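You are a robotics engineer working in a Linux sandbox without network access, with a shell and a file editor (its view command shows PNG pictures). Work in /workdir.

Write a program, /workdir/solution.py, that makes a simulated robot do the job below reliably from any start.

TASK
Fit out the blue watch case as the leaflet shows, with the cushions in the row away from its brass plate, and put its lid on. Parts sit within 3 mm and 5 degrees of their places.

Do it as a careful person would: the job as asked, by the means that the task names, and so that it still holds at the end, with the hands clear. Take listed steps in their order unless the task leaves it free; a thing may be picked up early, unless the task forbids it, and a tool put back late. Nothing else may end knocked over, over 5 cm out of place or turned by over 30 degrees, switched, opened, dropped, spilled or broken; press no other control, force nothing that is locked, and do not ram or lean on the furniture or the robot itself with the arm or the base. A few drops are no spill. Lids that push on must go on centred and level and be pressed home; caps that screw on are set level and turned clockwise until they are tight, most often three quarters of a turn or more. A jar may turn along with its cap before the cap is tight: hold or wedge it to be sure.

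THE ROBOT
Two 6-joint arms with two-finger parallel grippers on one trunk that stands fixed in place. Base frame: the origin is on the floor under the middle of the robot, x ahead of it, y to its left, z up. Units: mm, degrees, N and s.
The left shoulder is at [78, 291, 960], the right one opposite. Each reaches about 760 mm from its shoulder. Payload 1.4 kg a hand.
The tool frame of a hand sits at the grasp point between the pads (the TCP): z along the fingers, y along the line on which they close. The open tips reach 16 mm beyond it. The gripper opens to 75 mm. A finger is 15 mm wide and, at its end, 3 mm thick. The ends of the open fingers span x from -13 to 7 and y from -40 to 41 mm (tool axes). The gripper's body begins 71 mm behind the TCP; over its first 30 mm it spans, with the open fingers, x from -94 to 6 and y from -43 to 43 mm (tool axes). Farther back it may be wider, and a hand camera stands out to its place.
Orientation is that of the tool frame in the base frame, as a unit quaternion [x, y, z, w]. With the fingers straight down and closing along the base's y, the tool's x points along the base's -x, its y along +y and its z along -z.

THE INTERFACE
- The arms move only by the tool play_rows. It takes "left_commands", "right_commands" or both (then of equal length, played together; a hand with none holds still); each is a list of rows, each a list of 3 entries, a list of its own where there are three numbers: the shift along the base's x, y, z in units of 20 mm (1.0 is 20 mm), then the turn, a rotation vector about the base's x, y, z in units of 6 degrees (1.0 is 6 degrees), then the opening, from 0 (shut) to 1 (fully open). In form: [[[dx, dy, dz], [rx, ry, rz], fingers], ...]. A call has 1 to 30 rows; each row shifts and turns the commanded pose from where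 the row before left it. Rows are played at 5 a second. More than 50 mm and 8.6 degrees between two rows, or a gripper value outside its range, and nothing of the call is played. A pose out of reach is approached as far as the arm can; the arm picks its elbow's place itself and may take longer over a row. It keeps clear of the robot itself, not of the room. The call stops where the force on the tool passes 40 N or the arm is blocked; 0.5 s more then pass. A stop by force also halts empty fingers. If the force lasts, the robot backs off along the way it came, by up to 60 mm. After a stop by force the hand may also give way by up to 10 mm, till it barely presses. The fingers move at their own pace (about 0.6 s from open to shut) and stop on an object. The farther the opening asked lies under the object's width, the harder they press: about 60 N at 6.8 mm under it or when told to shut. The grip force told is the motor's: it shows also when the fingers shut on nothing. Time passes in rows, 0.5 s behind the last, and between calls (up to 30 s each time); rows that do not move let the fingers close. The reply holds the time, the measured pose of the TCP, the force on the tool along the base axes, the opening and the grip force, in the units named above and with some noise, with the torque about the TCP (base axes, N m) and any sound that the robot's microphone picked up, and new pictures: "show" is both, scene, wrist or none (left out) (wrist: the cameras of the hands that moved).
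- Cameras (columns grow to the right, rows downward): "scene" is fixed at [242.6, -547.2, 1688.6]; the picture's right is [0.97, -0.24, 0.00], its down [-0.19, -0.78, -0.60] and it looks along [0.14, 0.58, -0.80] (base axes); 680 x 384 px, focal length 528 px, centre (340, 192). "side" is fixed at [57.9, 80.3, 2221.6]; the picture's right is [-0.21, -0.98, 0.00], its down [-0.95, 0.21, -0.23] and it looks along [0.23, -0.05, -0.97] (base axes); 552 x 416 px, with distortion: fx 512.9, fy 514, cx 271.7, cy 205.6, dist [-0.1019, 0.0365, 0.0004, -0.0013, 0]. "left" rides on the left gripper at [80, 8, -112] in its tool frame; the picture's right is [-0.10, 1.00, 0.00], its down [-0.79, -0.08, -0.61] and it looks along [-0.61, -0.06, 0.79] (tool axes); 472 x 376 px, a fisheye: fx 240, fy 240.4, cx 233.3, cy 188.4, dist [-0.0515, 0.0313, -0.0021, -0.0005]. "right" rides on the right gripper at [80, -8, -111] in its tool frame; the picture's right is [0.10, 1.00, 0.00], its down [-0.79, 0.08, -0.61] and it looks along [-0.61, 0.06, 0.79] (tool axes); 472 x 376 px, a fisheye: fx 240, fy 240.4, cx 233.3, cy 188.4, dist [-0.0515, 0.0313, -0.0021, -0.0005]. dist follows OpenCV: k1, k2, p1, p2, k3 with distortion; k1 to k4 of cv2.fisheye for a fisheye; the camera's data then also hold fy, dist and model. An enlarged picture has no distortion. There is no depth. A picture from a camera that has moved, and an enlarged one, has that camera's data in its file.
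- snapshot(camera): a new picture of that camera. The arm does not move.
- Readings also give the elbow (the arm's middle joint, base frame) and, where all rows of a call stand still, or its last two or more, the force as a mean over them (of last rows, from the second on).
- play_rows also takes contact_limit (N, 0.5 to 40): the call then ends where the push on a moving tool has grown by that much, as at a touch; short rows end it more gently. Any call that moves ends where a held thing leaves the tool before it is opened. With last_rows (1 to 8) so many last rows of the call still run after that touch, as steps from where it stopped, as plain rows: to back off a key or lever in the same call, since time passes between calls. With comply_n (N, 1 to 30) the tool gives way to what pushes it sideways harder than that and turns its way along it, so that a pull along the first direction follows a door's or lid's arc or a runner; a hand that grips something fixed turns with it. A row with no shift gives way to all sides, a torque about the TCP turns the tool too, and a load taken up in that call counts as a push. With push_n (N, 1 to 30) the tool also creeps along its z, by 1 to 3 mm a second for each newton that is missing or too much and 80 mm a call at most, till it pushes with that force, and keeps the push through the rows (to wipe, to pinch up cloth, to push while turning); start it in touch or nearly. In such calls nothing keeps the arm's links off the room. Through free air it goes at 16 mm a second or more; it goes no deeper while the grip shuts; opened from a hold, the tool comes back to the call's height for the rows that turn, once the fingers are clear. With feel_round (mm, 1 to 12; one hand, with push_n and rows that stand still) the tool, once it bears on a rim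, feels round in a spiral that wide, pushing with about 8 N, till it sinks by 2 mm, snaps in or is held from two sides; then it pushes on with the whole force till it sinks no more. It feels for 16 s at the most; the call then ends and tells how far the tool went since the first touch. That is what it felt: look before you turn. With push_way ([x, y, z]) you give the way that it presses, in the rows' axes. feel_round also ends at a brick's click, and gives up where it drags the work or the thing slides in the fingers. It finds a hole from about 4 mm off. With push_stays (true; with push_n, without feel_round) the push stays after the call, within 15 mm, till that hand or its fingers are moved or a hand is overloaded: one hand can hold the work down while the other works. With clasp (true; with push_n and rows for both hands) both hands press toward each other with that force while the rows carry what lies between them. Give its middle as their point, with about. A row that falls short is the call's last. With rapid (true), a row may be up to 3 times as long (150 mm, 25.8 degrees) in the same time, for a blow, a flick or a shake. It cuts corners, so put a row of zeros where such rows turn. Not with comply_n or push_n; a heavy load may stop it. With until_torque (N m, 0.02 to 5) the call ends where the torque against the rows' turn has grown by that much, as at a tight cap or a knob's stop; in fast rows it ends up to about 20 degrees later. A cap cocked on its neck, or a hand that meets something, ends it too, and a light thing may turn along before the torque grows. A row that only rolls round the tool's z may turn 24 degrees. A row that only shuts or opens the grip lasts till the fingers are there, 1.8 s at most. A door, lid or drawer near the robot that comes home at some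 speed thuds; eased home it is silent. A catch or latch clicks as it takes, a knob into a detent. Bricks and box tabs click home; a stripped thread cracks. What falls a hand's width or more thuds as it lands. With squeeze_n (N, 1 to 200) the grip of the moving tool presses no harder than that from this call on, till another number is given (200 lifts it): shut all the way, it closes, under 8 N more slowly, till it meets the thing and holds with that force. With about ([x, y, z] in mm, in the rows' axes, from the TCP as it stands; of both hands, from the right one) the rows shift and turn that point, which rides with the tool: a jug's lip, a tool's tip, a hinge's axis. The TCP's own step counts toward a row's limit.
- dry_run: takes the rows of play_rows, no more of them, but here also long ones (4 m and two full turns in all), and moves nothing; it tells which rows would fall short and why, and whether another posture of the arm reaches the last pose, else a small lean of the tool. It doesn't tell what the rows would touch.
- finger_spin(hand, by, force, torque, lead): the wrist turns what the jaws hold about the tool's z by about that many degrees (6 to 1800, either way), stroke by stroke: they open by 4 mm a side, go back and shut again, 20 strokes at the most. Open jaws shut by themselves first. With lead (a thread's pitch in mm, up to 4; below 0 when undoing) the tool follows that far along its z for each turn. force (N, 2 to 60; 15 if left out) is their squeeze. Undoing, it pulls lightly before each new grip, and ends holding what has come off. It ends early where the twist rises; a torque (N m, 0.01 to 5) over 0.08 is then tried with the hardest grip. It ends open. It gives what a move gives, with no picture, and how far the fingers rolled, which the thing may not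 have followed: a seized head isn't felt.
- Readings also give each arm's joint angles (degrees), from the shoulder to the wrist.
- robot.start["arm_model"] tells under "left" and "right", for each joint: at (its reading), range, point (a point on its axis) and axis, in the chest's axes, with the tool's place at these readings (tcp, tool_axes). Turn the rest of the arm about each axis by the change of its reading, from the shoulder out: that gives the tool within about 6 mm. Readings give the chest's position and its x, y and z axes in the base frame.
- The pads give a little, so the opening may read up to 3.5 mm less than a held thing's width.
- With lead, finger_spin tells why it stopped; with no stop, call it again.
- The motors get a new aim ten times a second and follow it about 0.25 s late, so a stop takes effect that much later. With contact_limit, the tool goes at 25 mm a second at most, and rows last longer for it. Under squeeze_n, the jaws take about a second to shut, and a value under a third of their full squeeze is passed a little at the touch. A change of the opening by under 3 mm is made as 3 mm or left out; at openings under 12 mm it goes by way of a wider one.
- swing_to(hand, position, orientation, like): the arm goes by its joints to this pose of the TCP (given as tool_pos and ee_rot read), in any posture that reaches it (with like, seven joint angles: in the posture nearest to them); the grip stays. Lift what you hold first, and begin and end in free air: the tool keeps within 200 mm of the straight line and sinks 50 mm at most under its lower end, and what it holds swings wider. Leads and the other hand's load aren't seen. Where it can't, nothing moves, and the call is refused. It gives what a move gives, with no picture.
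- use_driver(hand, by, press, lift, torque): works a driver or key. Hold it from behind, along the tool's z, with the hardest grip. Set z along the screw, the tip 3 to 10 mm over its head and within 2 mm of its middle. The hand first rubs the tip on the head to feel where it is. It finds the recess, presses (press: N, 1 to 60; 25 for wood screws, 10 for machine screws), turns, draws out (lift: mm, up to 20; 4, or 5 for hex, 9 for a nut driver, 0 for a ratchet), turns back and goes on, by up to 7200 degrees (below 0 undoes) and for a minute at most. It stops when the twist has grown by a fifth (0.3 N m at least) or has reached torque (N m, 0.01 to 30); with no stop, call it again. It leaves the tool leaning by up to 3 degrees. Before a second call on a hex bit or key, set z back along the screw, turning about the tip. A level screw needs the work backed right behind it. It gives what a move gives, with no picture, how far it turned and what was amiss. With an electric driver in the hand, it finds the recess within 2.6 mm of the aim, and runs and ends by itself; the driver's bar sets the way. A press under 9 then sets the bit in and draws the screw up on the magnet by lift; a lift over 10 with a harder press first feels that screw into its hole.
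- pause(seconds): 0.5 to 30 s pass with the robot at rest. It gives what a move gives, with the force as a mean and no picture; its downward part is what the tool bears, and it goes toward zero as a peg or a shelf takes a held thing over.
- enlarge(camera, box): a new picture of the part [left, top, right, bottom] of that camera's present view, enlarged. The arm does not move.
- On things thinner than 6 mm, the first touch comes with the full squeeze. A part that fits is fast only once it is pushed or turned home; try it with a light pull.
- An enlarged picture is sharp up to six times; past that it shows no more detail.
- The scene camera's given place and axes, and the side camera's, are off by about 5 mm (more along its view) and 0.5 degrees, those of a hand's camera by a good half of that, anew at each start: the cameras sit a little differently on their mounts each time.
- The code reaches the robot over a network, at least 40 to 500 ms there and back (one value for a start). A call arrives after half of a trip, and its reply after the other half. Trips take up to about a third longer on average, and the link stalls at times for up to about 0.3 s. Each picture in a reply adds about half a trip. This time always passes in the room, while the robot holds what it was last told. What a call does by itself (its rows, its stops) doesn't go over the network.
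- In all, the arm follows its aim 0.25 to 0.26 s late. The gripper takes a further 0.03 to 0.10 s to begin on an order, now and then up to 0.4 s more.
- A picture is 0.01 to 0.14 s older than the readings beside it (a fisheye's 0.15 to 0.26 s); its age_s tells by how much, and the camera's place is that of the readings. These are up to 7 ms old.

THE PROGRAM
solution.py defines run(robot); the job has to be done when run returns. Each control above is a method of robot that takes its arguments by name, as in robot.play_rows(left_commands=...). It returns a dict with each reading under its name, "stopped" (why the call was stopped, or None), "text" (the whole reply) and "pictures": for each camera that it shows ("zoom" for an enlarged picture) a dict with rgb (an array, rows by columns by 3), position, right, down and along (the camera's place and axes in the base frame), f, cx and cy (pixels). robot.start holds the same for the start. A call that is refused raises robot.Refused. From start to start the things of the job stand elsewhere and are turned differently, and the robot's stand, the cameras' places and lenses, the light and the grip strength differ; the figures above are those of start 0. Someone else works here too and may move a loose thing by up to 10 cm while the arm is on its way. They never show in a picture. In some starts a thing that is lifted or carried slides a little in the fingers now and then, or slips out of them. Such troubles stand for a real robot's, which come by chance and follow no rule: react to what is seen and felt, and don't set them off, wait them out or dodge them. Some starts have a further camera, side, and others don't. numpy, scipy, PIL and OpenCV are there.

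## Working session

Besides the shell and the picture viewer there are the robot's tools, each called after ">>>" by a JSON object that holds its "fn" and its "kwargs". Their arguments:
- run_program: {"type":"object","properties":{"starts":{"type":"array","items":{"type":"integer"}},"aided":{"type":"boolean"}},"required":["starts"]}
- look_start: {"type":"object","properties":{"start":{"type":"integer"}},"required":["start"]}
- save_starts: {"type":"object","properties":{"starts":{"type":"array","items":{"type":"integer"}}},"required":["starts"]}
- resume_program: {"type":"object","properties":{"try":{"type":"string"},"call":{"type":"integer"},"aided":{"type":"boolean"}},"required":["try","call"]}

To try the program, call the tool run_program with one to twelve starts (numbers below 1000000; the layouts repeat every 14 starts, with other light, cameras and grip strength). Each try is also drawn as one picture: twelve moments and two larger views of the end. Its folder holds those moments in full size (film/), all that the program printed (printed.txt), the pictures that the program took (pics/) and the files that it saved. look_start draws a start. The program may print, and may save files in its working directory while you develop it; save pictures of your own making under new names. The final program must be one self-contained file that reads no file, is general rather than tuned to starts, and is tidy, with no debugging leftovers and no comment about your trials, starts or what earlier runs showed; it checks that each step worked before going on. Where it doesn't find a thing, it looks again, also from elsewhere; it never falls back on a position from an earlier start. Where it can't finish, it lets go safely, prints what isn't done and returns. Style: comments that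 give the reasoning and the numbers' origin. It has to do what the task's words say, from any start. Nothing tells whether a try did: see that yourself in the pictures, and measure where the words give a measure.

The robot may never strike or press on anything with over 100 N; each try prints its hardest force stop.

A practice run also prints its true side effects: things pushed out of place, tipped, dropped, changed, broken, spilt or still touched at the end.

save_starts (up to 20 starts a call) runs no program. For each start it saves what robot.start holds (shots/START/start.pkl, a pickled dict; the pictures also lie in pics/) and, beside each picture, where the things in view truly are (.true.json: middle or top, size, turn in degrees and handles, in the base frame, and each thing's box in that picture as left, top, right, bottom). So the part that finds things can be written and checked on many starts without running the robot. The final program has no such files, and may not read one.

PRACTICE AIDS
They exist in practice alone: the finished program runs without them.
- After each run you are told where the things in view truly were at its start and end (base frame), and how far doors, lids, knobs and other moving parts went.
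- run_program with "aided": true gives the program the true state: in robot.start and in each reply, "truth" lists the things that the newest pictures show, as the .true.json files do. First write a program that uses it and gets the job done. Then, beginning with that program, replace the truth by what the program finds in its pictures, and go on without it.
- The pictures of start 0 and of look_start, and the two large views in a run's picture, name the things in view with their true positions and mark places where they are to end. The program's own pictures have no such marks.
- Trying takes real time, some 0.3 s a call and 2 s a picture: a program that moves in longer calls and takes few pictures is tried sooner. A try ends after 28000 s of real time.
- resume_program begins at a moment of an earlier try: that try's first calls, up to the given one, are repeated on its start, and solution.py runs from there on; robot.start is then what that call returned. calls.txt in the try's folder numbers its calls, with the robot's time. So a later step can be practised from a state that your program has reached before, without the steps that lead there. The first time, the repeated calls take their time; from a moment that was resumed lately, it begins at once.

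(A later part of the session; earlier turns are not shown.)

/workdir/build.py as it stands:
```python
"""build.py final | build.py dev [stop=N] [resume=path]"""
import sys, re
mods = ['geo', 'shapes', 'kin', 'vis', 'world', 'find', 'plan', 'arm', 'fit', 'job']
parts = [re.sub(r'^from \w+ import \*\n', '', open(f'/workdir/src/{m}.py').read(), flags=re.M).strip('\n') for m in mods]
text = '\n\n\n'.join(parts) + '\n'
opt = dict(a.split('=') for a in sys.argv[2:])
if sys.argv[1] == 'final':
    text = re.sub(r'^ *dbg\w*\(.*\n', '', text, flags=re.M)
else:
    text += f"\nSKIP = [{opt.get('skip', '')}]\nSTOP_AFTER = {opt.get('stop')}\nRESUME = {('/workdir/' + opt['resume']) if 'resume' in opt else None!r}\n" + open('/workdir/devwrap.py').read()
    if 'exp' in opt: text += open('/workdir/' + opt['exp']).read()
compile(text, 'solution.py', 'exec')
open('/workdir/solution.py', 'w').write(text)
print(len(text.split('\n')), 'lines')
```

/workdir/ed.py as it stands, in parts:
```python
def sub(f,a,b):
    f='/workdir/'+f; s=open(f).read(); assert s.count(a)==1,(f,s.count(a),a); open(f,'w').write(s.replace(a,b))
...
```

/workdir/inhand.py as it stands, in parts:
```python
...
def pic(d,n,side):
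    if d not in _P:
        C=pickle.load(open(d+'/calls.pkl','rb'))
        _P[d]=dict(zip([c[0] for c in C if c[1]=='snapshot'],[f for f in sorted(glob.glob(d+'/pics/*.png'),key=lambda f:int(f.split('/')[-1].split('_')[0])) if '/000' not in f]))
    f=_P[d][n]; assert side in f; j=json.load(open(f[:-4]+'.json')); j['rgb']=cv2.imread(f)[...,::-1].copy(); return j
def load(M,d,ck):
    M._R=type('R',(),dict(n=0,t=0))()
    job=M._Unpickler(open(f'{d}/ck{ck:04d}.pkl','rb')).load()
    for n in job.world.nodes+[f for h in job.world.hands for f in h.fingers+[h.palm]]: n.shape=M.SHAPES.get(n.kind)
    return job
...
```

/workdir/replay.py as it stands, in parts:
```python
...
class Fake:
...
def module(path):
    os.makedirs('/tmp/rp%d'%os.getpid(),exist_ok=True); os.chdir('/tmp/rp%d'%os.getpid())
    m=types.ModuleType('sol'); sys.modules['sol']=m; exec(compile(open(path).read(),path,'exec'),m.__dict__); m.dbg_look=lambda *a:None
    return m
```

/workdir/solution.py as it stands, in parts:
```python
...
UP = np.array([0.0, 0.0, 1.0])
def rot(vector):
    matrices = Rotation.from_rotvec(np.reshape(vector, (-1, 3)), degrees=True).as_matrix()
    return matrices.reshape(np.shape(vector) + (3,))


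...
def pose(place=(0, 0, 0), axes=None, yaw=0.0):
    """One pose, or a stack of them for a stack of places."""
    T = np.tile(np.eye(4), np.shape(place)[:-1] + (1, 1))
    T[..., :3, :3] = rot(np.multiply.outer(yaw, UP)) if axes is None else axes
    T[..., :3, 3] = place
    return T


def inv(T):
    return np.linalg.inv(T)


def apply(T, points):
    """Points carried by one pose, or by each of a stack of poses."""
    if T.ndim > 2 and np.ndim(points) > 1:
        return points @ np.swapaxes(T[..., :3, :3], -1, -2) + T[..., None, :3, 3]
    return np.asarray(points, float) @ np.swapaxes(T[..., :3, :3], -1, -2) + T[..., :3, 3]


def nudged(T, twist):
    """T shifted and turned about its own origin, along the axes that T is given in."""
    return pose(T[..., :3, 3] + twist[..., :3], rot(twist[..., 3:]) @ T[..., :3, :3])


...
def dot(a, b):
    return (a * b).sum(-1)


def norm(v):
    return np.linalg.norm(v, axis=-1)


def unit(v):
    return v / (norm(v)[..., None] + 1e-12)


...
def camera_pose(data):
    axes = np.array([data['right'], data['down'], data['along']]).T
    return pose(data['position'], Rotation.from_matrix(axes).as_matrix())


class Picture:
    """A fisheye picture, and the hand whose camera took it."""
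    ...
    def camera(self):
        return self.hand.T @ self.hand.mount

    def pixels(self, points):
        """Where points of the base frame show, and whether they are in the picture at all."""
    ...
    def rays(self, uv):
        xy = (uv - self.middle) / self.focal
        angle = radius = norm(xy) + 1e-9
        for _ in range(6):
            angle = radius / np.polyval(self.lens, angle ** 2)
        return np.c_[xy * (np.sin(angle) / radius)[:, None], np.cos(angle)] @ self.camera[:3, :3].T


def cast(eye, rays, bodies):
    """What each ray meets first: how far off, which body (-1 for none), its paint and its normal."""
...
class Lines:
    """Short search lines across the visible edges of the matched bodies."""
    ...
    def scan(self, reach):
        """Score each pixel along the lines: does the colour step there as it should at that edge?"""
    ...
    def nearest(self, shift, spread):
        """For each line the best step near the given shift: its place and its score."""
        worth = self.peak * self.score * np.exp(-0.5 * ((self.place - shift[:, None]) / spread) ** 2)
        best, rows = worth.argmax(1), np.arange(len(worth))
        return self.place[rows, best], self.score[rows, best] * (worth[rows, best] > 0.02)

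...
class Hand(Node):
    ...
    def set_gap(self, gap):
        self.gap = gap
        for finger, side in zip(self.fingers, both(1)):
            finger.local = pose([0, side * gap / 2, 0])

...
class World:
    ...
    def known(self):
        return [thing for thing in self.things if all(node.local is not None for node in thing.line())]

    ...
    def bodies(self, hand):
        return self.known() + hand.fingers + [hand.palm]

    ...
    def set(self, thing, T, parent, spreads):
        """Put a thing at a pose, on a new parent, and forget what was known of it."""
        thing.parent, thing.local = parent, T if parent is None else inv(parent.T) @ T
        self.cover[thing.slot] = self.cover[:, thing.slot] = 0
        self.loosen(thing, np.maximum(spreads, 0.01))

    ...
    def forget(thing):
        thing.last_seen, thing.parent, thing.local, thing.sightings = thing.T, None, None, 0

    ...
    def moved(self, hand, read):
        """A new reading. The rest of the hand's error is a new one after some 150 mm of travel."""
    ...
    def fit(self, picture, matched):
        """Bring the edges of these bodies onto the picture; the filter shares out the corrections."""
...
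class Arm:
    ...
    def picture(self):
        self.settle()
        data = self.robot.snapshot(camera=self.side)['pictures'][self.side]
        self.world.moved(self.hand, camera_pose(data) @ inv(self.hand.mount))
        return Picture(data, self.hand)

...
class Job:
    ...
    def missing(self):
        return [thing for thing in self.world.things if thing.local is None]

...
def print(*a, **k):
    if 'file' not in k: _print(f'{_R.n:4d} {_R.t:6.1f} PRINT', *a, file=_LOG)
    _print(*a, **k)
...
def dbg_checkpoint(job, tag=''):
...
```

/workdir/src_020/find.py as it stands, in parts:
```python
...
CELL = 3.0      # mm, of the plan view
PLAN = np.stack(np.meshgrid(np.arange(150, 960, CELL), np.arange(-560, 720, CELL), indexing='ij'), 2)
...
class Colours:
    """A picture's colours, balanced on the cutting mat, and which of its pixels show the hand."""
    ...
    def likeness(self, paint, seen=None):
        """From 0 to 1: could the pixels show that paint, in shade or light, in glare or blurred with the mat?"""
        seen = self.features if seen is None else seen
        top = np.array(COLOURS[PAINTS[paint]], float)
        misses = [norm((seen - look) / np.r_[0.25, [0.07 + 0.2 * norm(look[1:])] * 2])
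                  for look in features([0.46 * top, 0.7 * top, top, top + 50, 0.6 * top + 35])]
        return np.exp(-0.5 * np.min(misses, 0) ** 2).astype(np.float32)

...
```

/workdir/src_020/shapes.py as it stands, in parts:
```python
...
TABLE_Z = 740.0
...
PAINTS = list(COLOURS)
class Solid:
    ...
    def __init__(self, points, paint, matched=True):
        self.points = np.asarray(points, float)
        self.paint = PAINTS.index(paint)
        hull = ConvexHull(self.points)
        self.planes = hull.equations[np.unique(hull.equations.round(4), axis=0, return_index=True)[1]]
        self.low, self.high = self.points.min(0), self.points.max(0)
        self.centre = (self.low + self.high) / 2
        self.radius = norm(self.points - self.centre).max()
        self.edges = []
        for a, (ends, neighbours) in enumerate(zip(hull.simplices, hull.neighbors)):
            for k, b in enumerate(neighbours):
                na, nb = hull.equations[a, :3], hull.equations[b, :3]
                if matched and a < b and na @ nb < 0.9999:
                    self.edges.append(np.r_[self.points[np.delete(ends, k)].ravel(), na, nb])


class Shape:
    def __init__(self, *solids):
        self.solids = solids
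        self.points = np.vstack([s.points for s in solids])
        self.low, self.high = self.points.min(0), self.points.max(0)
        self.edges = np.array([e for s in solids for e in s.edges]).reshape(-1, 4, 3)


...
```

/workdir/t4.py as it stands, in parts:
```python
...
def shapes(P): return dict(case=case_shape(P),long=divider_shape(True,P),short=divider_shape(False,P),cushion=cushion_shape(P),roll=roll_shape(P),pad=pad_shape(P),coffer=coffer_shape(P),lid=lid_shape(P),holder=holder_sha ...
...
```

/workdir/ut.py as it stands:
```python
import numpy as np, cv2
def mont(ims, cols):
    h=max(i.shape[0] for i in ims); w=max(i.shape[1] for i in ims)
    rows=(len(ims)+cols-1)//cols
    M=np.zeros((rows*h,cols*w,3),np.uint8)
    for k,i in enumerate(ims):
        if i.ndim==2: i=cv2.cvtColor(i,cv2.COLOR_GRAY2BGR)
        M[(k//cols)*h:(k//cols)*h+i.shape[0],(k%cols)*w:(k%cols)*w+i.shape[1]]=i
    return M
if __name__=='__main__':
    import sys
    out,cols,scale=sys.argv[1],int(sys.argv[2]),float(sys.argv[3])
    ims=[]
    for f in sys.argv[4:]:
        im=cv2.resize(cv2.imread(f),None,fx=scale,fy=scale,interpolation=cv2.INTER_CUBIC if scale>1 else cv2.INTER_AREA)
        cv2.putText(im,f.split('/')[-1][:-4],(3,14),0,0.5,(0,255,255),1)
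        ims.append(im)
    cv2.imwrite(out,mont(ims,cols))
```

View /workdir/runs/022_start4/film.png

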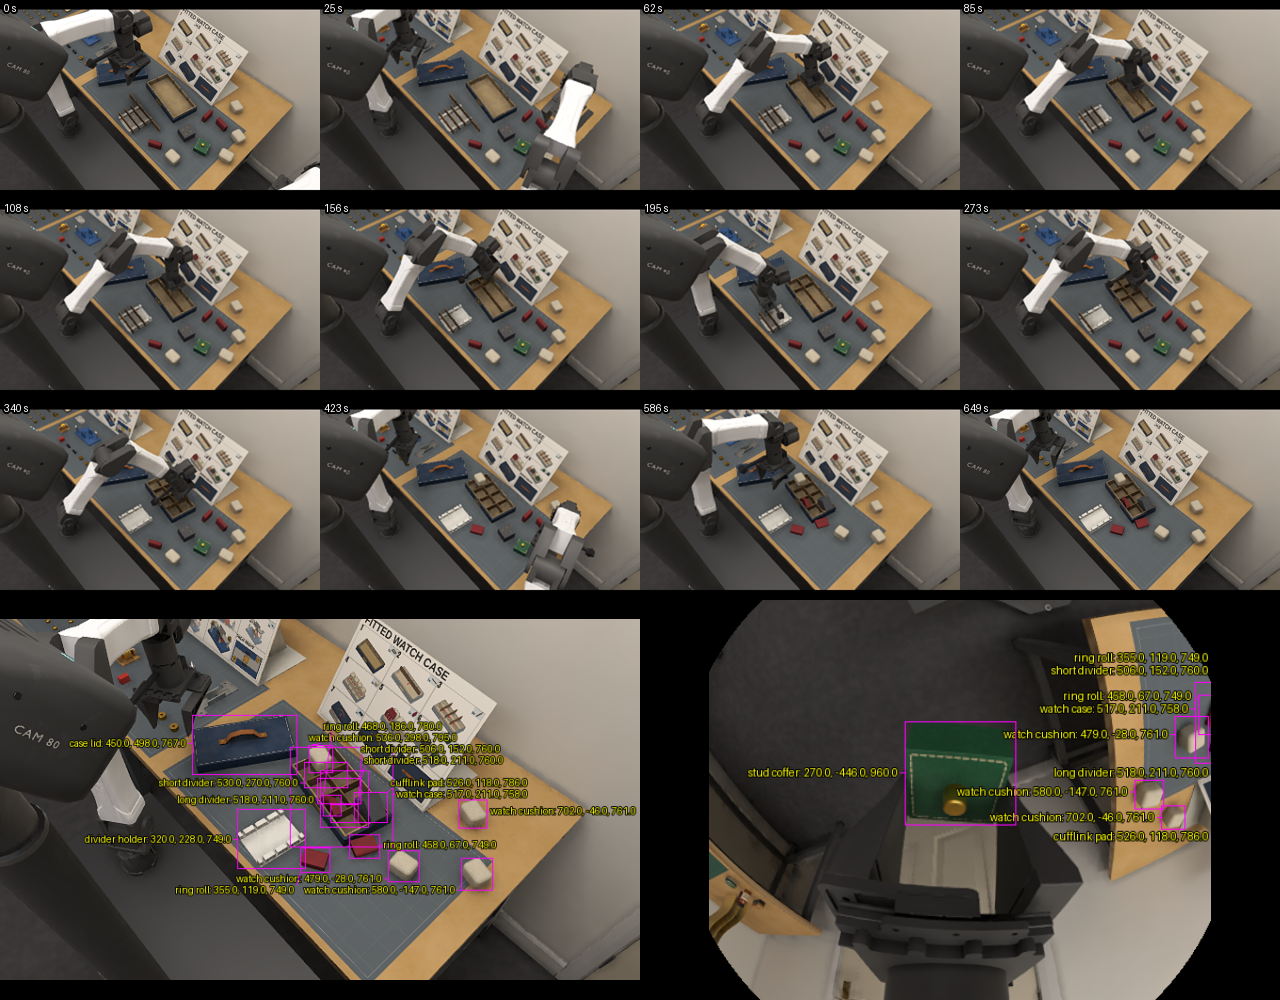

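View /workdir/runs/022_start10/film.png

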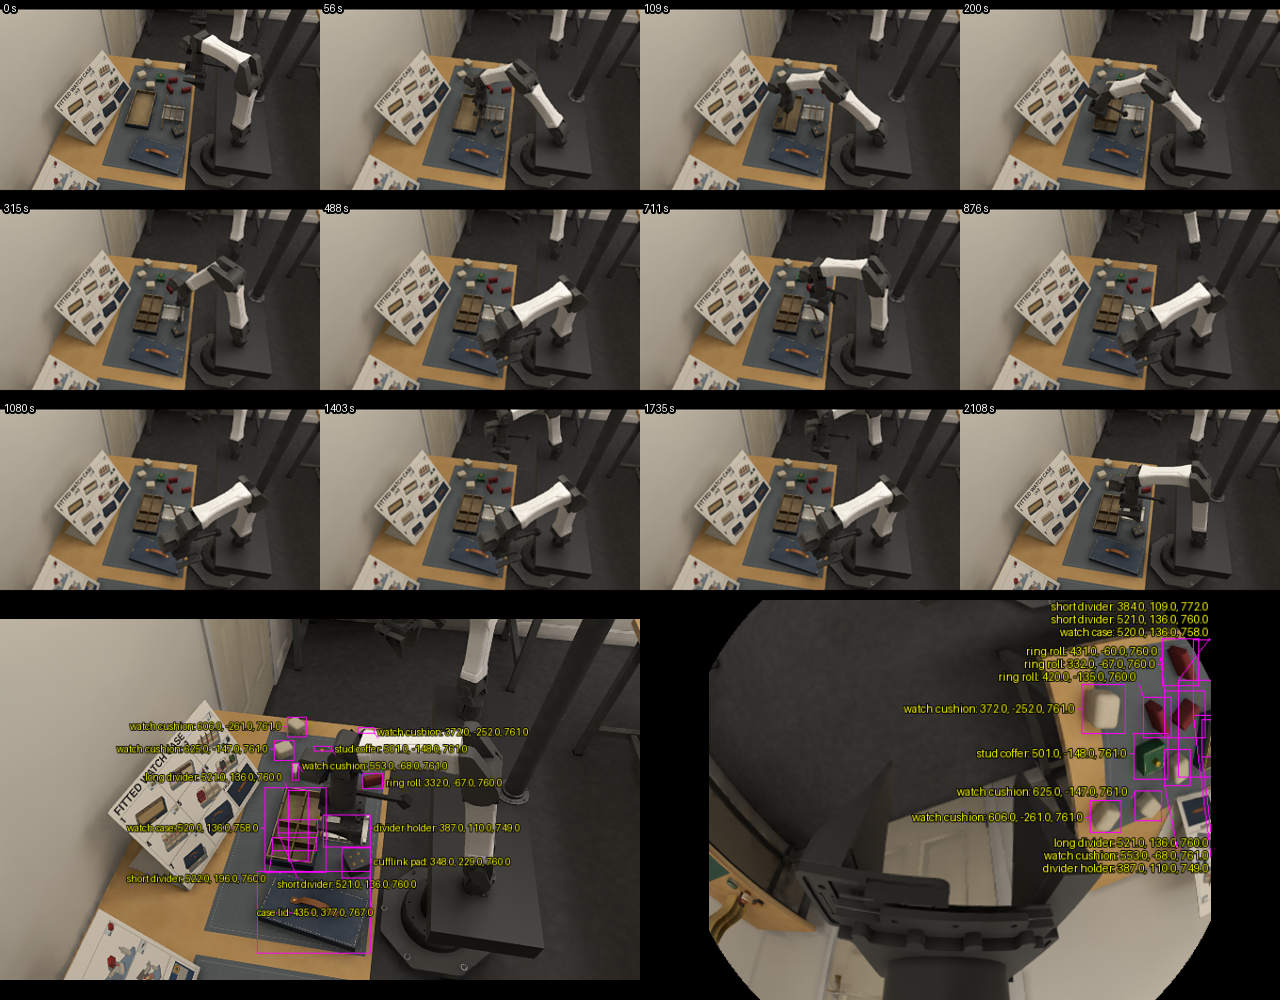

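```bash
cd /workdir; ls runs/022_start10/pics/*.png | sed -n 30,50p | tr '\n' ' '; ls runs/022_start10/o0*.jpg | sed -n 28,45p | tr '\n' ' '; python3 ut.py v/m1.png 2 0.75 runs/022_start10/o018[0-9].jpg runs/022_start10/o019[0-9].jpg runs/022_start4/o0321.jpg runs/022_start4/o0349.jpg
```

```text
runs/022_start10/pics/1036_left.png runs/022_start10/pics/1044_right.png runs/022_start10/pics/1048_left.png runs/022_start10/pics/1051_left.png runs/022_start10/pics/1055_right.png runs/022_start10/pics/1058_right.png runs/022_start10/pics/105_left.png runs/022_start10/pics/1062_left.png runs/022_start10/pics/1065_left.png runs/022_start10/pics/1073_left.png runs/022_start10/pics/1076_left.png runs/022_start10/pics/1084_left.png runs/022_start10/pics/1087_left.png runs/022_start10/pics/1094_left.png runs/022_start10/pics/1097_left.png runs/022_start10/pics/1105_left.png runs/022_start10/pics/1108_left.png runs/022_start10/pics/110_left.png runs/022_start10/pics/1114_left.png runs/022_start10/pics/1117_left.png runs/022_start10/pics/1120_left.png runs/022_start10/o0176.jpg runs/022_start10/o0186.jpg runs/022_start10/o0189.jpg runs/022_start10/o0193.jpg runs/022_start10/o0197.jpg runs/022_start10/o0200.jpg runs/022_start10/o0205.jpg runs/022_start10/o0208.jpg runs/022_start10/o0212.jpg runs/022_start10/o0215.jpg runs/022_start10/o0219.jpg runs/022_start10/o0222.jpg runs/022_start10/o0226.jpg runs/022_start10/o0233.jpg runs/022_start10/o0236.jpg runs/022_start10/o0241.jpg runs/022_start10/o0245.jpg runs/022_start10/o0248.jpg 
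```

View /workdir/v/m1.png

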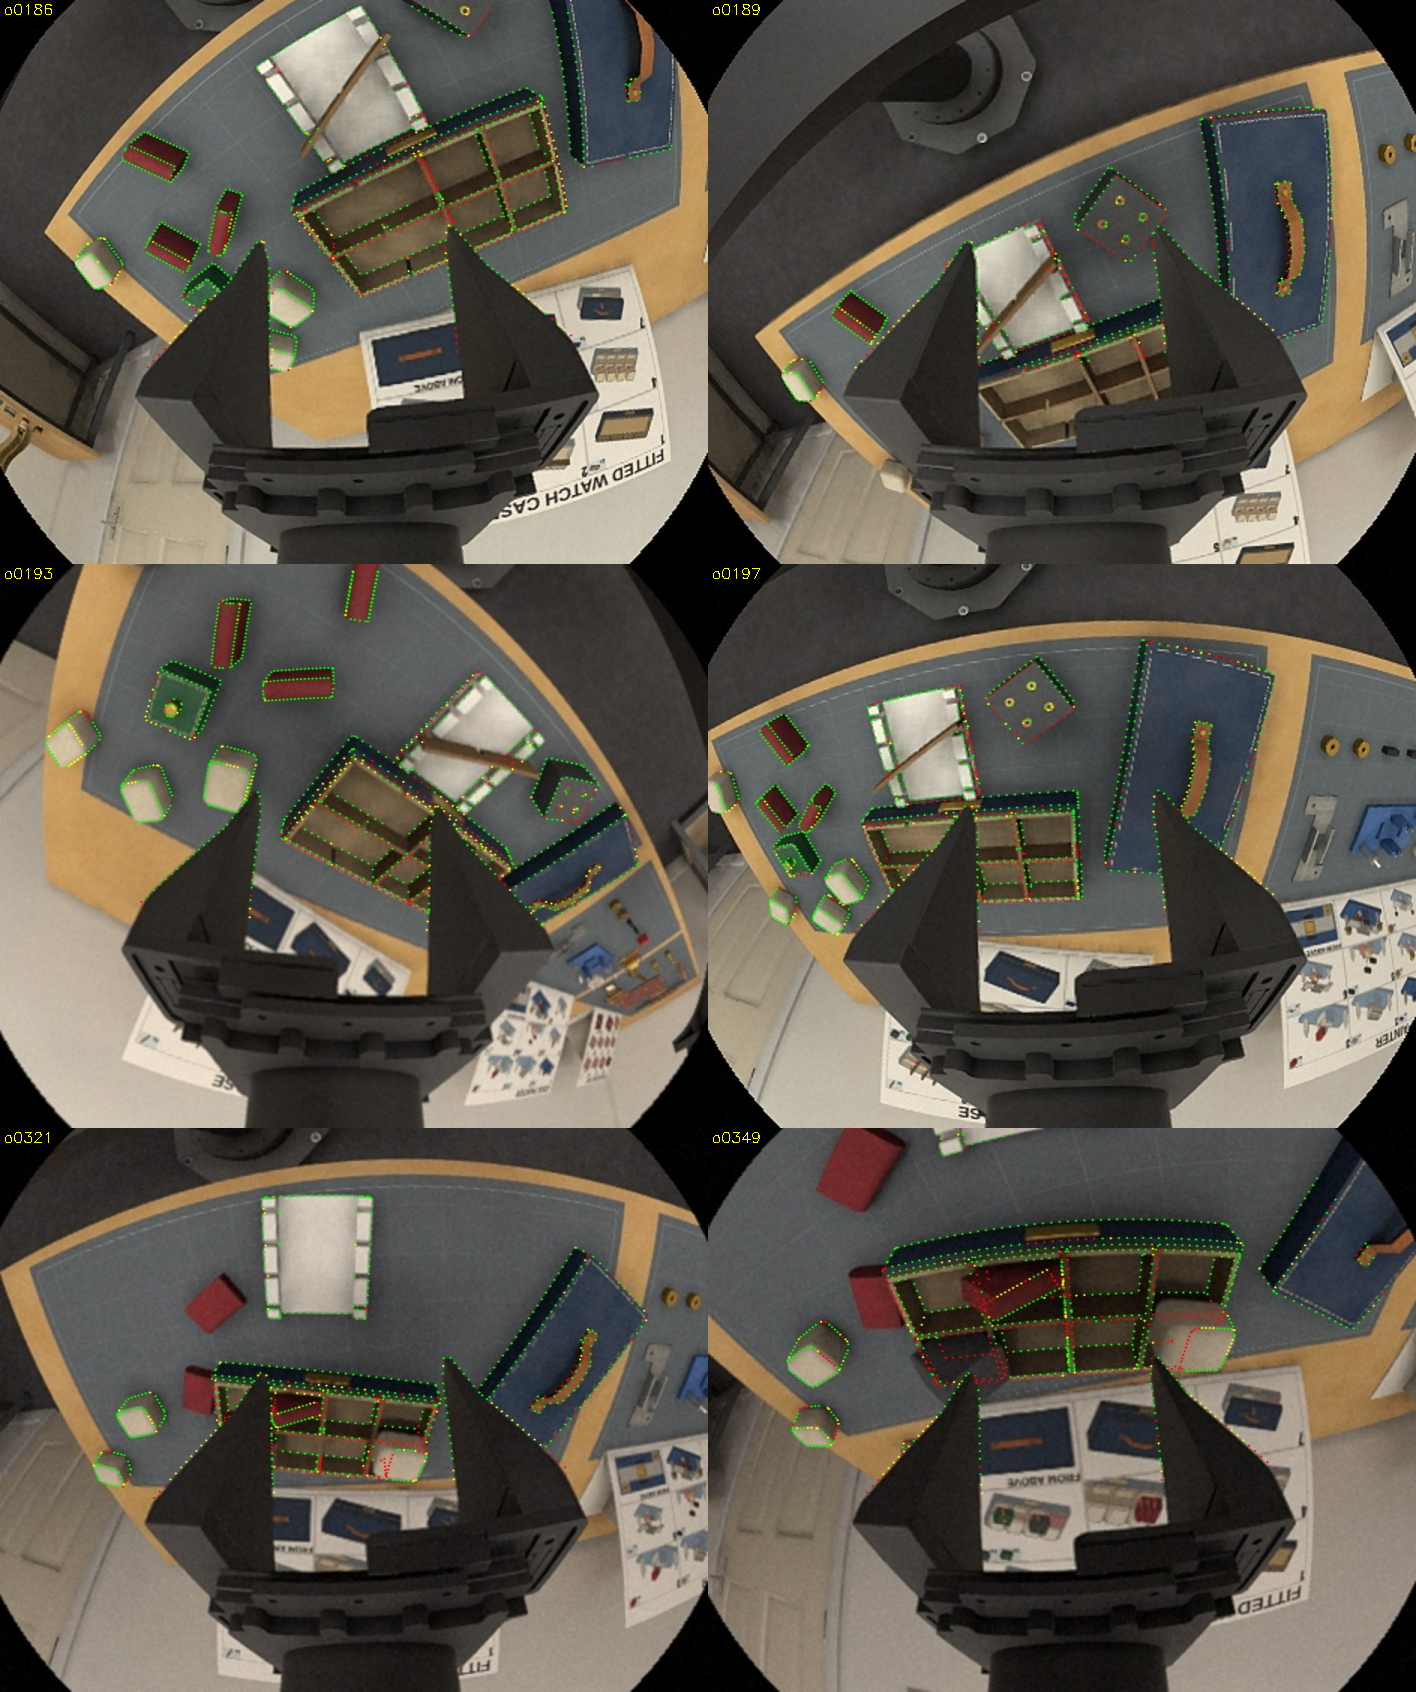

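```bash
cd /workdir; cat replay.py; sed -n 1,60p inhand.py; head -5 runs/022_start4/calls.txt; ls runs/021_start17/ck* | tail -12; ls runs/022_start13/ck*; ls runs/022_start10/*.pkl
```

```text
"""Replays a recorded try through its own solution.py (or another), with hooks."""
import sys,os,pickle,glob,json,types,copy,cv2,numpy as np
class Fake:
    Refused=RuntimeError
    def __init__(s,d):
        s.C=pickle.load(open(d+'/calls.pkl','rb')); s.i=0
        s.pics=[f for f in sorted(glob.glob(d+'/pics/*.png'),key=lambda f:int(os.path.basename(f).split('_')[0])) if not os.path.basename(f).startswith('000')]
        st=int(d.split('start')[-1]); f=f'/workdir/shots/{st}/start.pkl'
        s.start=pickle.load(open(f if os.path.exists(f) else f'/workdir/shots/{st%14}/start.pkl','rb'))
        if os.path.exists(d+'/start.pkl'): s.start=pickle.load(open(d+'/start.pkl','rb'))
    def __getattr__(s,name):
        def call(**kw):
            if s.i>=len(s.C): raise SystemExit
            n,nm,k,r=s.C[s.i]; s.i+=1
            if nm!=name: print('diverged at',n,nm,name); raise SystemExit
            r=dict(r)
            if name=='snapshot':
                f=s.pics.pop(0); j=json.load(open(f[:-4]+'.json')); j['rgb']=cv2.imread(f)[...,::-1].copy(); r['pictures']={kw['camera']:j}
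            return r
        return call
def module(path):
    os.makedirs('/tmp/rp%d'%os.getpid(),exist_ok=True); os.chdir('/tmp/rp%d'%os.getpid())
    m=types.ModuleType('sol'); sys.modules['sol']=m; exec(compile(open(path).read(),path,'exec'),m.__dict__); m.dbg_look=lambda *a:None
    return m
"""Offline: re-estimates a recorded move from its checkpoint up to the first held views."""
import sys,re,pickle,glob,json,cv2,numpy as np
from replay import module
def moves(d,kind):
    out=[];ck=None
    for l in open(d+'/dbg.txt'):
        w=l.split()
        if 'checkpoint' in l: ck=int(w[0])
        if 'MOVE' in l: m=re.search(r'MOVE (.*) (left|right) lean (\d+)',l); cur=dict(ck=ck,n=int(w[0]),kind=m.group(1),side=m.group(2),lean=int(m.group(3)),at=np.array(l.split('from [')[1].split(']')[0].split(),float),held=[]); out.append(cur)
        if 'in hand' in l: cur['grip']=int(w[0])
        if ' held [' in l: cur['held'].append(int(w[0]))
    return [m for m in out if m['kind']==kind and m['held'] and m['ck']==m['n']]
_P={}
def pic(d,n,side):
    if d not in _P:
        C=pickle.load(open(d+'/calls.pkl','rb'))
        _P[d]=dict(zip([c[0] for c in C if c[1]=='snapshot'],[f for f in sorted(glob.glob(d+'/pics/*.png'),key=lambda f:int(f.split('/')[-1].split('_')[0])) if '/000' not in f]))
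    f=_P[d][n]; assert side in f; j=json.load(open(f[:-4]+'.json')); j['rgb']=cv2.imread(f)[...,::-1].copy(); return j
def load(M,d,ck):
    M._R=type('R',(),dict(n=0,t=0))()
    job=M._Unpickler(open(f'{d}/ck{ck:04d}.pkl','rb')).load()
    for n in job.world.nodes+[f for h in job.world.hands for f in h.fingers+[h.palm]]: n.shape=M.SHAPES.get(n.kind)
    return job
def LOOSE(M,W,th,hand):
    if getattr(M,'GRAV',0):
        g=np.r_[hand.T[2,:3],0,0,0]*6; W.cover[th.slot,th.slot]+=np.outer(g,g); W.loosen(th,[.3,.1,.3,.1,M.GRAV,.1])
    else: W.loosen(th,[3,.3,3,.3,3,.3])
def run(M,d,C,m,upto=2):
    job=load(M,d,m['ck']); W=job.world; arm=job.arms[m['side']]; hand=arm.hand
    th=min((t for t in W.known() if t.kind==m['kind']),key=lambda t:np.linalg.norm(t.T[:3,3]-m['at'])); P=[]
    for n in range(m['ck']+1,m['held'][:upto][-1]+1):
        _,name,kw,r=C[n]
        if name!='snapshot':
            for a in job.arms.values(): a.take_in(r)
            continue
        D=pic(d,n,m['side']); W.moved(hand,M.camera_pose(D)@M.inv(hand.mount)); p=M.Picture(D,hand)
        if n==m['grip']:
            if th.kind in M.SMALL: job.square(th,hand)
            W.loosen(th,M.level(1,2))
        for t in W.known():
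            if t.parent is None: W.loosen(t,M.level(.3,.15))
        if n<=m['grip']: W.fit(p,W.known()+hand.fingers)
        else: W.fit(p,[t for t in W.known() if t is not th]+hand.fingers)
        if n==m['grip']: W.set(th,th.T,hand,[.01]*6)
        if n>=m['grip']:
            s=W.save(); l0=th.local; m0=W.match(p,[th])
            if n==m['grip']: W.set(th,th.T,hand,[.01]*6)
            LOOSE(M,W,th,hand); W.fit(p,[th]); P.append((M.twist_to(l0,th.local)[[0,2,4]],m0,W.match(p,[th]))); W.restore(s)
    return P
if __name__=='__main__':
    kind=sys.argv[1]; M=module('/workdir/solution.py'); exec(sys.argv[2],M.__dict__); A=[]
    for d in sys.argv[3:]:
        d='/workdir/runs/'+d; C={c[0]:c for c in pickle.load(open(d+'/calls.pkl','rb'))}
        for m in moves(d,kind):
            P=run(M,d,C,m); A+=[p[0] for p in P]
            print(m['n'],'L%d'%m['lean'],' '.join(f'{p[0]} {p[1][0]*p[1][1]:.0f}>{p[2][0]*p[2][1]:.0f}' for p in P))
    print('median',np.median(A,0),'mad',np.median(abs(A-np.median(A,0)),0))
1 2.3 s play_rows
2 4.0 s play_rows
3 5.2 s pause
4 5.4 s snapshot
5 12.3 s play_rows
runs/021_start17/ck0612.pkl
runs/021_start17/ck0654.pkl
runs/021_start17/ck0700.pkl
runs/021_start17/ck0711.pkl
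runs/021_start17/ck0753.pkl
runs/021_start17/ck0794.pkl
runs/021_start17/ck0841.pkl
runs/021_start17/ck0884.pkl
runs/021_start17/ck0925.pkl
runs/021_start17/ck0970.pkl
runs/021_start17/ck1013.pkl
runs/021_start17/ck1057.pkl
runs/022_start13/ck0365.pkl
runs/022_start13/ck0368.pkl
runs/022_start13/ck0372.pkl
runs/022_start13/ck0375.pkl
runs/022_start13/ck0378.pkl
runs/022_start13/ck0381.pkl
runs/022_start13/ck0385.pkl
runs/022_start13/ck0388.pkl
runs/022_start13/ck0391.pkl
runs/022_start10/calls.pkl
runs/022_start10/start.pkl
```

```bash
cd /workdir; PYTHONPATH=/workdir python3 - <<'E'
from ed import *
sub('src/shapes.py', """        self.low, self.high = self.points.min(0), self.points.max(0)
        self.centre = (self.low + self.high) / 2
        self.radius""", """        self.triangles, self.normals = self.points[hull.simplices], hull.equations[:, :3]
        self.low, self.high = self.points.min(0), self.points.max(0)
        self.centre = (self.low + self.high) / 2
        self.radius""")
sub('src/shapes.py', """        self.edges = np.array([e for s in solids for e in s.edges]).reshape(-1, 4, 3)
""", """        self.centre = (self.low + self.high) / 2
        self.edges = np.array([e for s in solids for e in s.edges]).reshape(-1, 4, 3)

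    def skin(self, count, rng):
        \"\"\"Points spread over the surface, with their normals and paints.\"\"\"
        triangles, normals, paints = map(np.concatenate, zip(*[
            (s.triangles, s.normals, [s.paint] * len(s.normals)) for s in self.solids]))
        ends = np.cumsum(norm(np.cross(triangles[:, 1] - triangles[:, 0], triangles[:, 2] - triangles[:, 0])))
        which = np.searchsorted(ends, (np.arange(count) + 0.5) / count * ends[-1])
        return np.einsum('nk,nkj->nj', rng.dirichlet([1] * 3, count), triangles[which]), normals[which], paints[which]
""")
E
cat > src/fall.py <<'E'
from find import *
# ------------------------------------------------------------------------------------------------
# Finding a thing that has fallen, and may lie anyhow on the table or on the other things
# ------------------------------------------------------------------------------------------------


class Search:
    """Tries many poses. A good one rests on something, and covers pixels of its colours that nothing else explains."""

    def __init__(self, world, colours, thing):
        self.picture, self.shape, self.rng = colours.picture, thing.shape, world.rng
        picture, self.eye = self.picture, self.picture.camera[:3, 3]
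        self.points, self.normals, self.paints = self.shape.skin(300, self.rng)
        uv = np.stack(np.meshgrid(*map(np.arange, picture.size)), 2).astype(float)
        self.rays = picture.rays(uv.reshape(-1, 2)).reshape(uv.shape[:2] + (3,))
        depth, _, paint, _ = cast(self.eye, self.rays.reshape(-1, 3), world.bodies(picture.hand))
        self.depth, paint = depth.reshape(uv.shape[:2]), paint.reshape(uv.shape[:2])
        explained = np.max([maximum_filter(paint == p, 5) * colours.likeness(p) for p in np.unique(paint)]
                           + [(paint == 0) * colours.likeness(PAINTS.index('wood'))], 0)
        self.gain = np.zeros((len(PAINTS),) + paint.shape)
        for p in set(self.paints):
            like = colours.likeness(p)
            self.gain[p] = np.maximum(like - explained, 0) - np.maximum(0.6 - 2 * like, 0)
        spots = np.dstack([PLAN, np.full(PLAN.shape[:2], TABLE_Z)]).reshape(-1, 3)
        eye = UP * 1e5
        self.ground = (eye[2] + cast(eye, unit(spots - eye), world.known())[0] * unit(spots - eye)[:, 2]).reshape(PLAN.shape[:2])

    def merit(self, poses):
        X, normals = apply(poses, self.points), self.normals @ np.swapaxes(poses[:, :3, :3], 1, 2)
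        uv, inside = self.picture.pixels(X)
        u, v = np.moveaxis(np.rint(uv).astype(int) * inside[..., None], 2, 0)
        distance = norm(X - self.eye)
        area = np.maximum(dot(normals, self.eye - X), 0) / distance ** 3 * self.scale
        covered = (area * inside * (distance < self.depth[v, u] + 2) * self.gain[self.paints, v, u]).mean(1)
        i, j = np.moveaxis(np.clip(np.rint((X[..., :2] - PLAN[0, 0]) / CELL).astype(int), 0, np.array(PLAN.shape[:2]) - 1), 2, 0)
        above = X[..., 2] - self.ground[i, j]
        return covered - 0.02 * np.maximum(above.min(1) - 3, 0) - 0.2 * np.clip(-above - 1, 0, 8).mean(1)

    def spots(self, near):
        """Where the thing's middle may show: the pixels round which most is unexplained, and their distances."""
        on = self.eye + self.rays * self.depth[..., None]
        gain = np.maximum(self.gain[self.paints[0]], 0) * np.exp(-0.5 * (norm(on[..., :2] - near[:2]) / 150) ** 2)
        gain = cv2.GaussianBlur(gain, (0, 0), 8)
        peaks = np.argwhere((gain == maximum_filter(gain, 41)) & (gain > max(0.02, 0.3 * gain.max())))
        return [(self.rays[v, u], self.depth[v, u]) for v, u in sorted(peaks, key=lambda at: -gain[tuple(at)])[:3]]

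    def poses(self, ray, depth):
        """The best poses round that point of a ray: many are drawn, and the best of them climb by ever smaller steps."""
        rng, size = self.rng, norm(self.shape.high - self.shape.low)
        self.scale = 4 * depth ** 2
        back = pose(-self.shape.centre)
        middles = self.eye + np.outer(depth - rng.uniform(0, 50, 3000), ray) + rng.normal(0, size / 8, (3000, 3)) * [1, 1, 0]
        tilts = rng.normal(size=(3000, 3)) * [1, 1, 0] * rng.choice([10, 30, 90], (3000, 1))
        poses = pose(middles, rot(tilts) @ rot(np.outer(rng.uniform(0, 360, 3000), UP)))
        poses = poses[np.argsort(-self.merit(poses @ back))[:32]]
        for step in np.geomspace(1, 0.12, 12):
            twists = rng.normal(size=(len(poses), 40, 6)) * step * np.repeat([6, 1000 / size], 3) * rng.uniform(0, 1, (len(poses), 40, 6))
            twists[..., :3] += ray * rng.normal(size=(len(poses), 40, 1)) * 6 * step
            twists[:, 0] = 0
            trials = nudged(poses[:, None], twists)
            merits = self.merit(trials.reshape(-1, 4, 4) @ back).reshape(trials.shape[:2])
            keep = np.argsort(-merits.max(1))[:max(len(poses) - 2, 8)]
            poses, merits = trials[keep, merits[keep].argmax(1)], merits[keep].max(1)
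        return list(zip(merits, poses @ back))
E
sed -i "s/'find', 'plan'/'find', 'fall', 'plan'/" build.py; sed -i '1s/from find/from fall/' src/plan.py
cat > f1.py <<'E'
"""Offline: fallen-thing search on recorded pictures. scenes() yields (name, job, kinds)."""
import sys,pickle,glob,time,cv2,numpy as np
from replay import module
from inhand import pic, load
from ut import mont
M=module('/workdir/solution.py'); np.set_printoptions(precision=1,suppress=True,linewidth=200)
def setpic(job,d,n,side,C):
    W=job.world; hand=job.arms[side].hand; D=pic(d,n,side); W.moved(hand,M.camera_pose(D)@M.inv(hand.mount)); hand.set_gap(C[n-1][3][side+'_finger_gap'])
    job.picture=M.Picture(D,hand); W.fit(job.picture,W.known()+hand.fingers); job.colours=M.Colours(job.picture)
def views(run,ck,last,forget=()):
    d='/workdir/runs/'+run; C={c[0]:c for c in pickle.load(open(d+'/calls.pkl','rb'))}
    for n in range(ck,last+1):
        if n in C and C[n][1]=='snapshot':
            job=load(M,d,ck)
            for t in job.world.things:
                if t.local is not None and (isinstance(t.parent,M.Hand) or t.kind in forget): job.world.forget(t)
            setpic(job,d,n,C[n][2]['camera'],C); yield n,job
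def draw(job,things,box=None,z=3):
    P,W=job.picture,job.world; im=cv2.resize(P.rgb[...,::-1].astype(np.uint8),None,fx=z,fy=z,interpolation=cv2.INTER_CUBIC)
    L=M.Lines(P,W.bodies(P.hand),things)
    if len(L.uv):
        L.scan(3); pl,w=L.nearest(np.zeros(len(L.uv)),1.5)
        for uv,p,ww in zip(L.uv,pl,w): cv2.circle(im,tuple(np.rint(((uv+.5)*z-.5)*16).astype(int)),16,(0,255,0) if ww>.25 and abs(p)<1.2 else (0,0,255),-1,cv2.LINE_AA,4)
    c=np.clip(P.pixels(M.apply(things[0].T,things[0].shape.centre))[0],box,P.size-box).astype(int)*z
    return im[c[1]-box*z:c[1]+box*z,c[0]-box*z:c[0]+box*z].copy()
E
cat > f2.py <<'E'
from f1 import *
ims=[]
for run,ck,n,kinds in (('022_start4',349,349,('roll','cushion','pad')),('021_start17',711,720,('lid',)),('022_start13',378,378,('roll',))):
    for k,job in views(run,ck,n):
        for kind in kinds:
            th=[t for t in job.missing() if t.kind==kind][0]; t0=time.time(); S=M.Search(job.world,job.colours,th)
            g=S.gain[S.paints[0]]; im=np.dstack([np.zeros_like(g),np.clip(g,0,1)*255,np.clip(-g,0,1)*120]).astype(np.uint8); ims.append(im)
            print(run,k,kind,round(time.time()-t0,2),[ (S.eye+r*d).round() for r,d in S.spots(th.last_seen[:3,3])])
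        ims.append(job.picture.rgb[...,::-1].astype(np.uint8))
cv2.imwrite('/workdir/v/m1.png',mont(ims,3))
E
python3 build.py dev; python3 f2.py
```

```text
1957 lines
022_start4 349 roll 0.53 [array([361., 115., 741.]), array([466.,  54., 741.]), array([495., 140., 746.])]Traceback (most recent call last):
  File "/workdir/f2.py", line 6, in <module>
    th=[t for t in job.missing() if t.kind==kind][0]; t0=time.time(); S=M.Search(job.world,job.colours,th)
       ~~~~~~~~~~~~~~~~~~~~~~~~~~~~~~~~~~~~~~~~~~^^^
IndexError: list index out of range
```

View /workdir/v/m1.png

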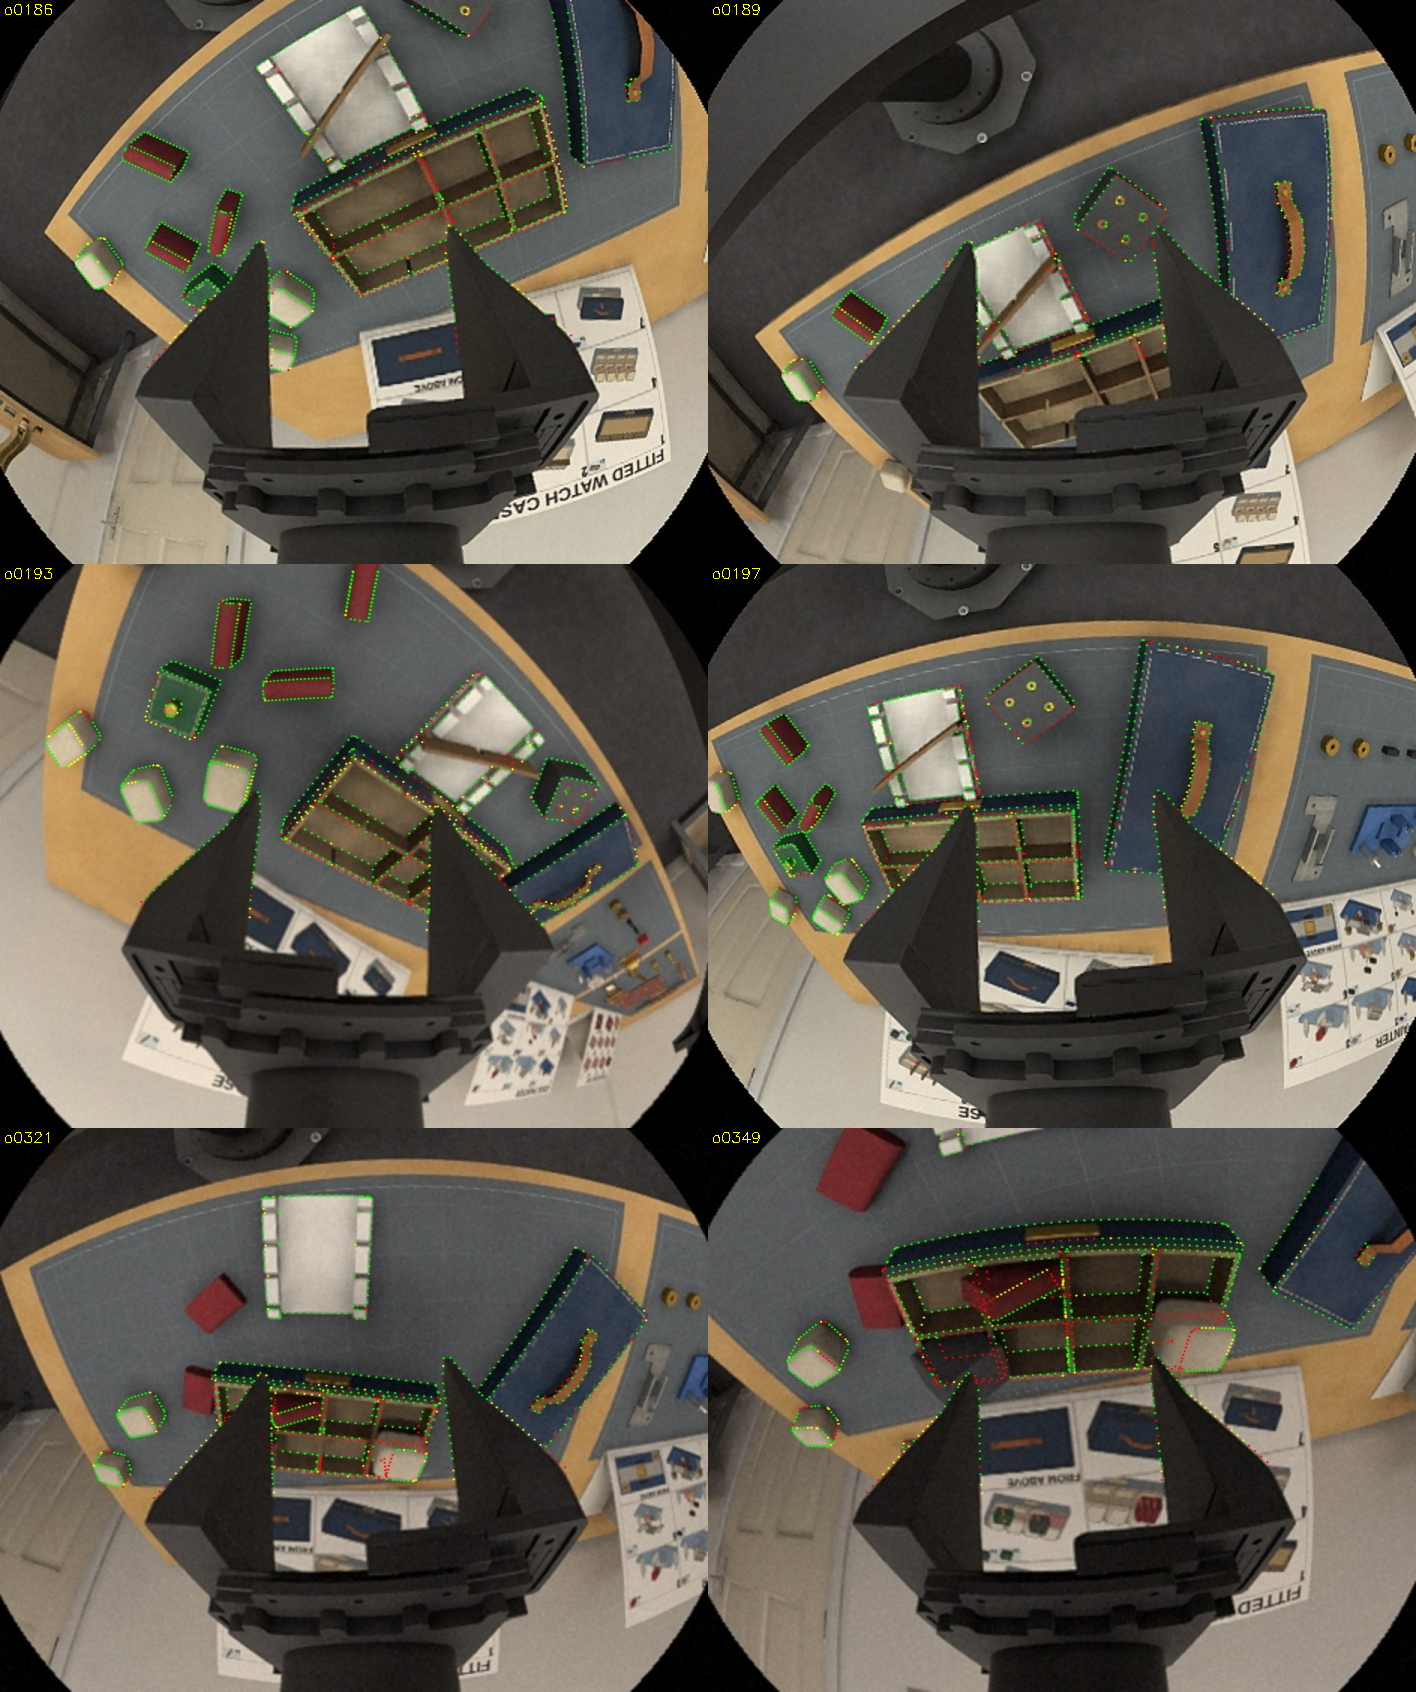

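```bash
cd /workdir; ls runs/022_start10 | grep -v "^o0\|^o1"; python3 build.py dev exp=exp4.py; cat > f0.py <<'E'
from replay import *
d='/workdir/runs/022_start10'; M=module('/workdir/solution.py'); F=Fake(d); F.C=F.C[:186]
r=M.Job.recover
def rec(job):
    r(job); M.dbg_checkpoint(job); os.system(f'cp ck*.pkl {d}/'); raise SystemExit
M.Job.recover=rec; M.run(F); print(open('dbg.txt').read()[-300:])
E
time python3 f0.py; ls runs/022_start10/ck*; python3 build.py dev
python3 - <<'E'
s=open('/workdir/f1.py').read()
s=s.replace("or t.kind in forget): job.world.forget(t)","or getattr(t,'dropped',0) or t.kind in forget): job.world.forget(t)")
open('/workdir/f1.py','w').write(s)
E
python3 f2.py
```

```text
calls.pkl
calls.txt
dbg.txt
film
film.png
pics
printed.txt
solution.py
start.pkl
2004 lines
Setback the left arm fell short of its goal
diverged at 20 snapshot play_rows
.1 -0.   0.  -0.   0.3]
  13   27.8 plate [-3.8  0.1 -0. ]
  16   32.5 plate [-13.    0.3  -0.1]
  16   32.5 === MOVE case left lean 10 seat None cost -13.65 from [561.  114.3 740.1] to [531.1 151.5 740.1] wall 13
  18   43.7 PRINT Setback the left arm fell short of its goal
  20   45.0 END wall 13

1957 lines
022_start4 349 roll 0.44 [array([509., 155., 746.]), array([365., 115., 741.]), array([472.,  53., 741.])]
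022_start4 349 cushion 0.44 [array([503., -64., 741.])]
022_start4 349 pad 0.46 [array([567., 120., 757.])]
021_start17 718 lid 0.52 [array([432., 371., 741.]), array([ 331.,  262., 1032.]), array([ 331.,  244., 1030.])]
022_start13 378 roll 0.45 [array([406., 262., 741.])]
real	0m13.510s
user	0m20.012s
sys	0m0.369s
ls: cannot access 'runs/022_start10/ck*': No such file or directory
```

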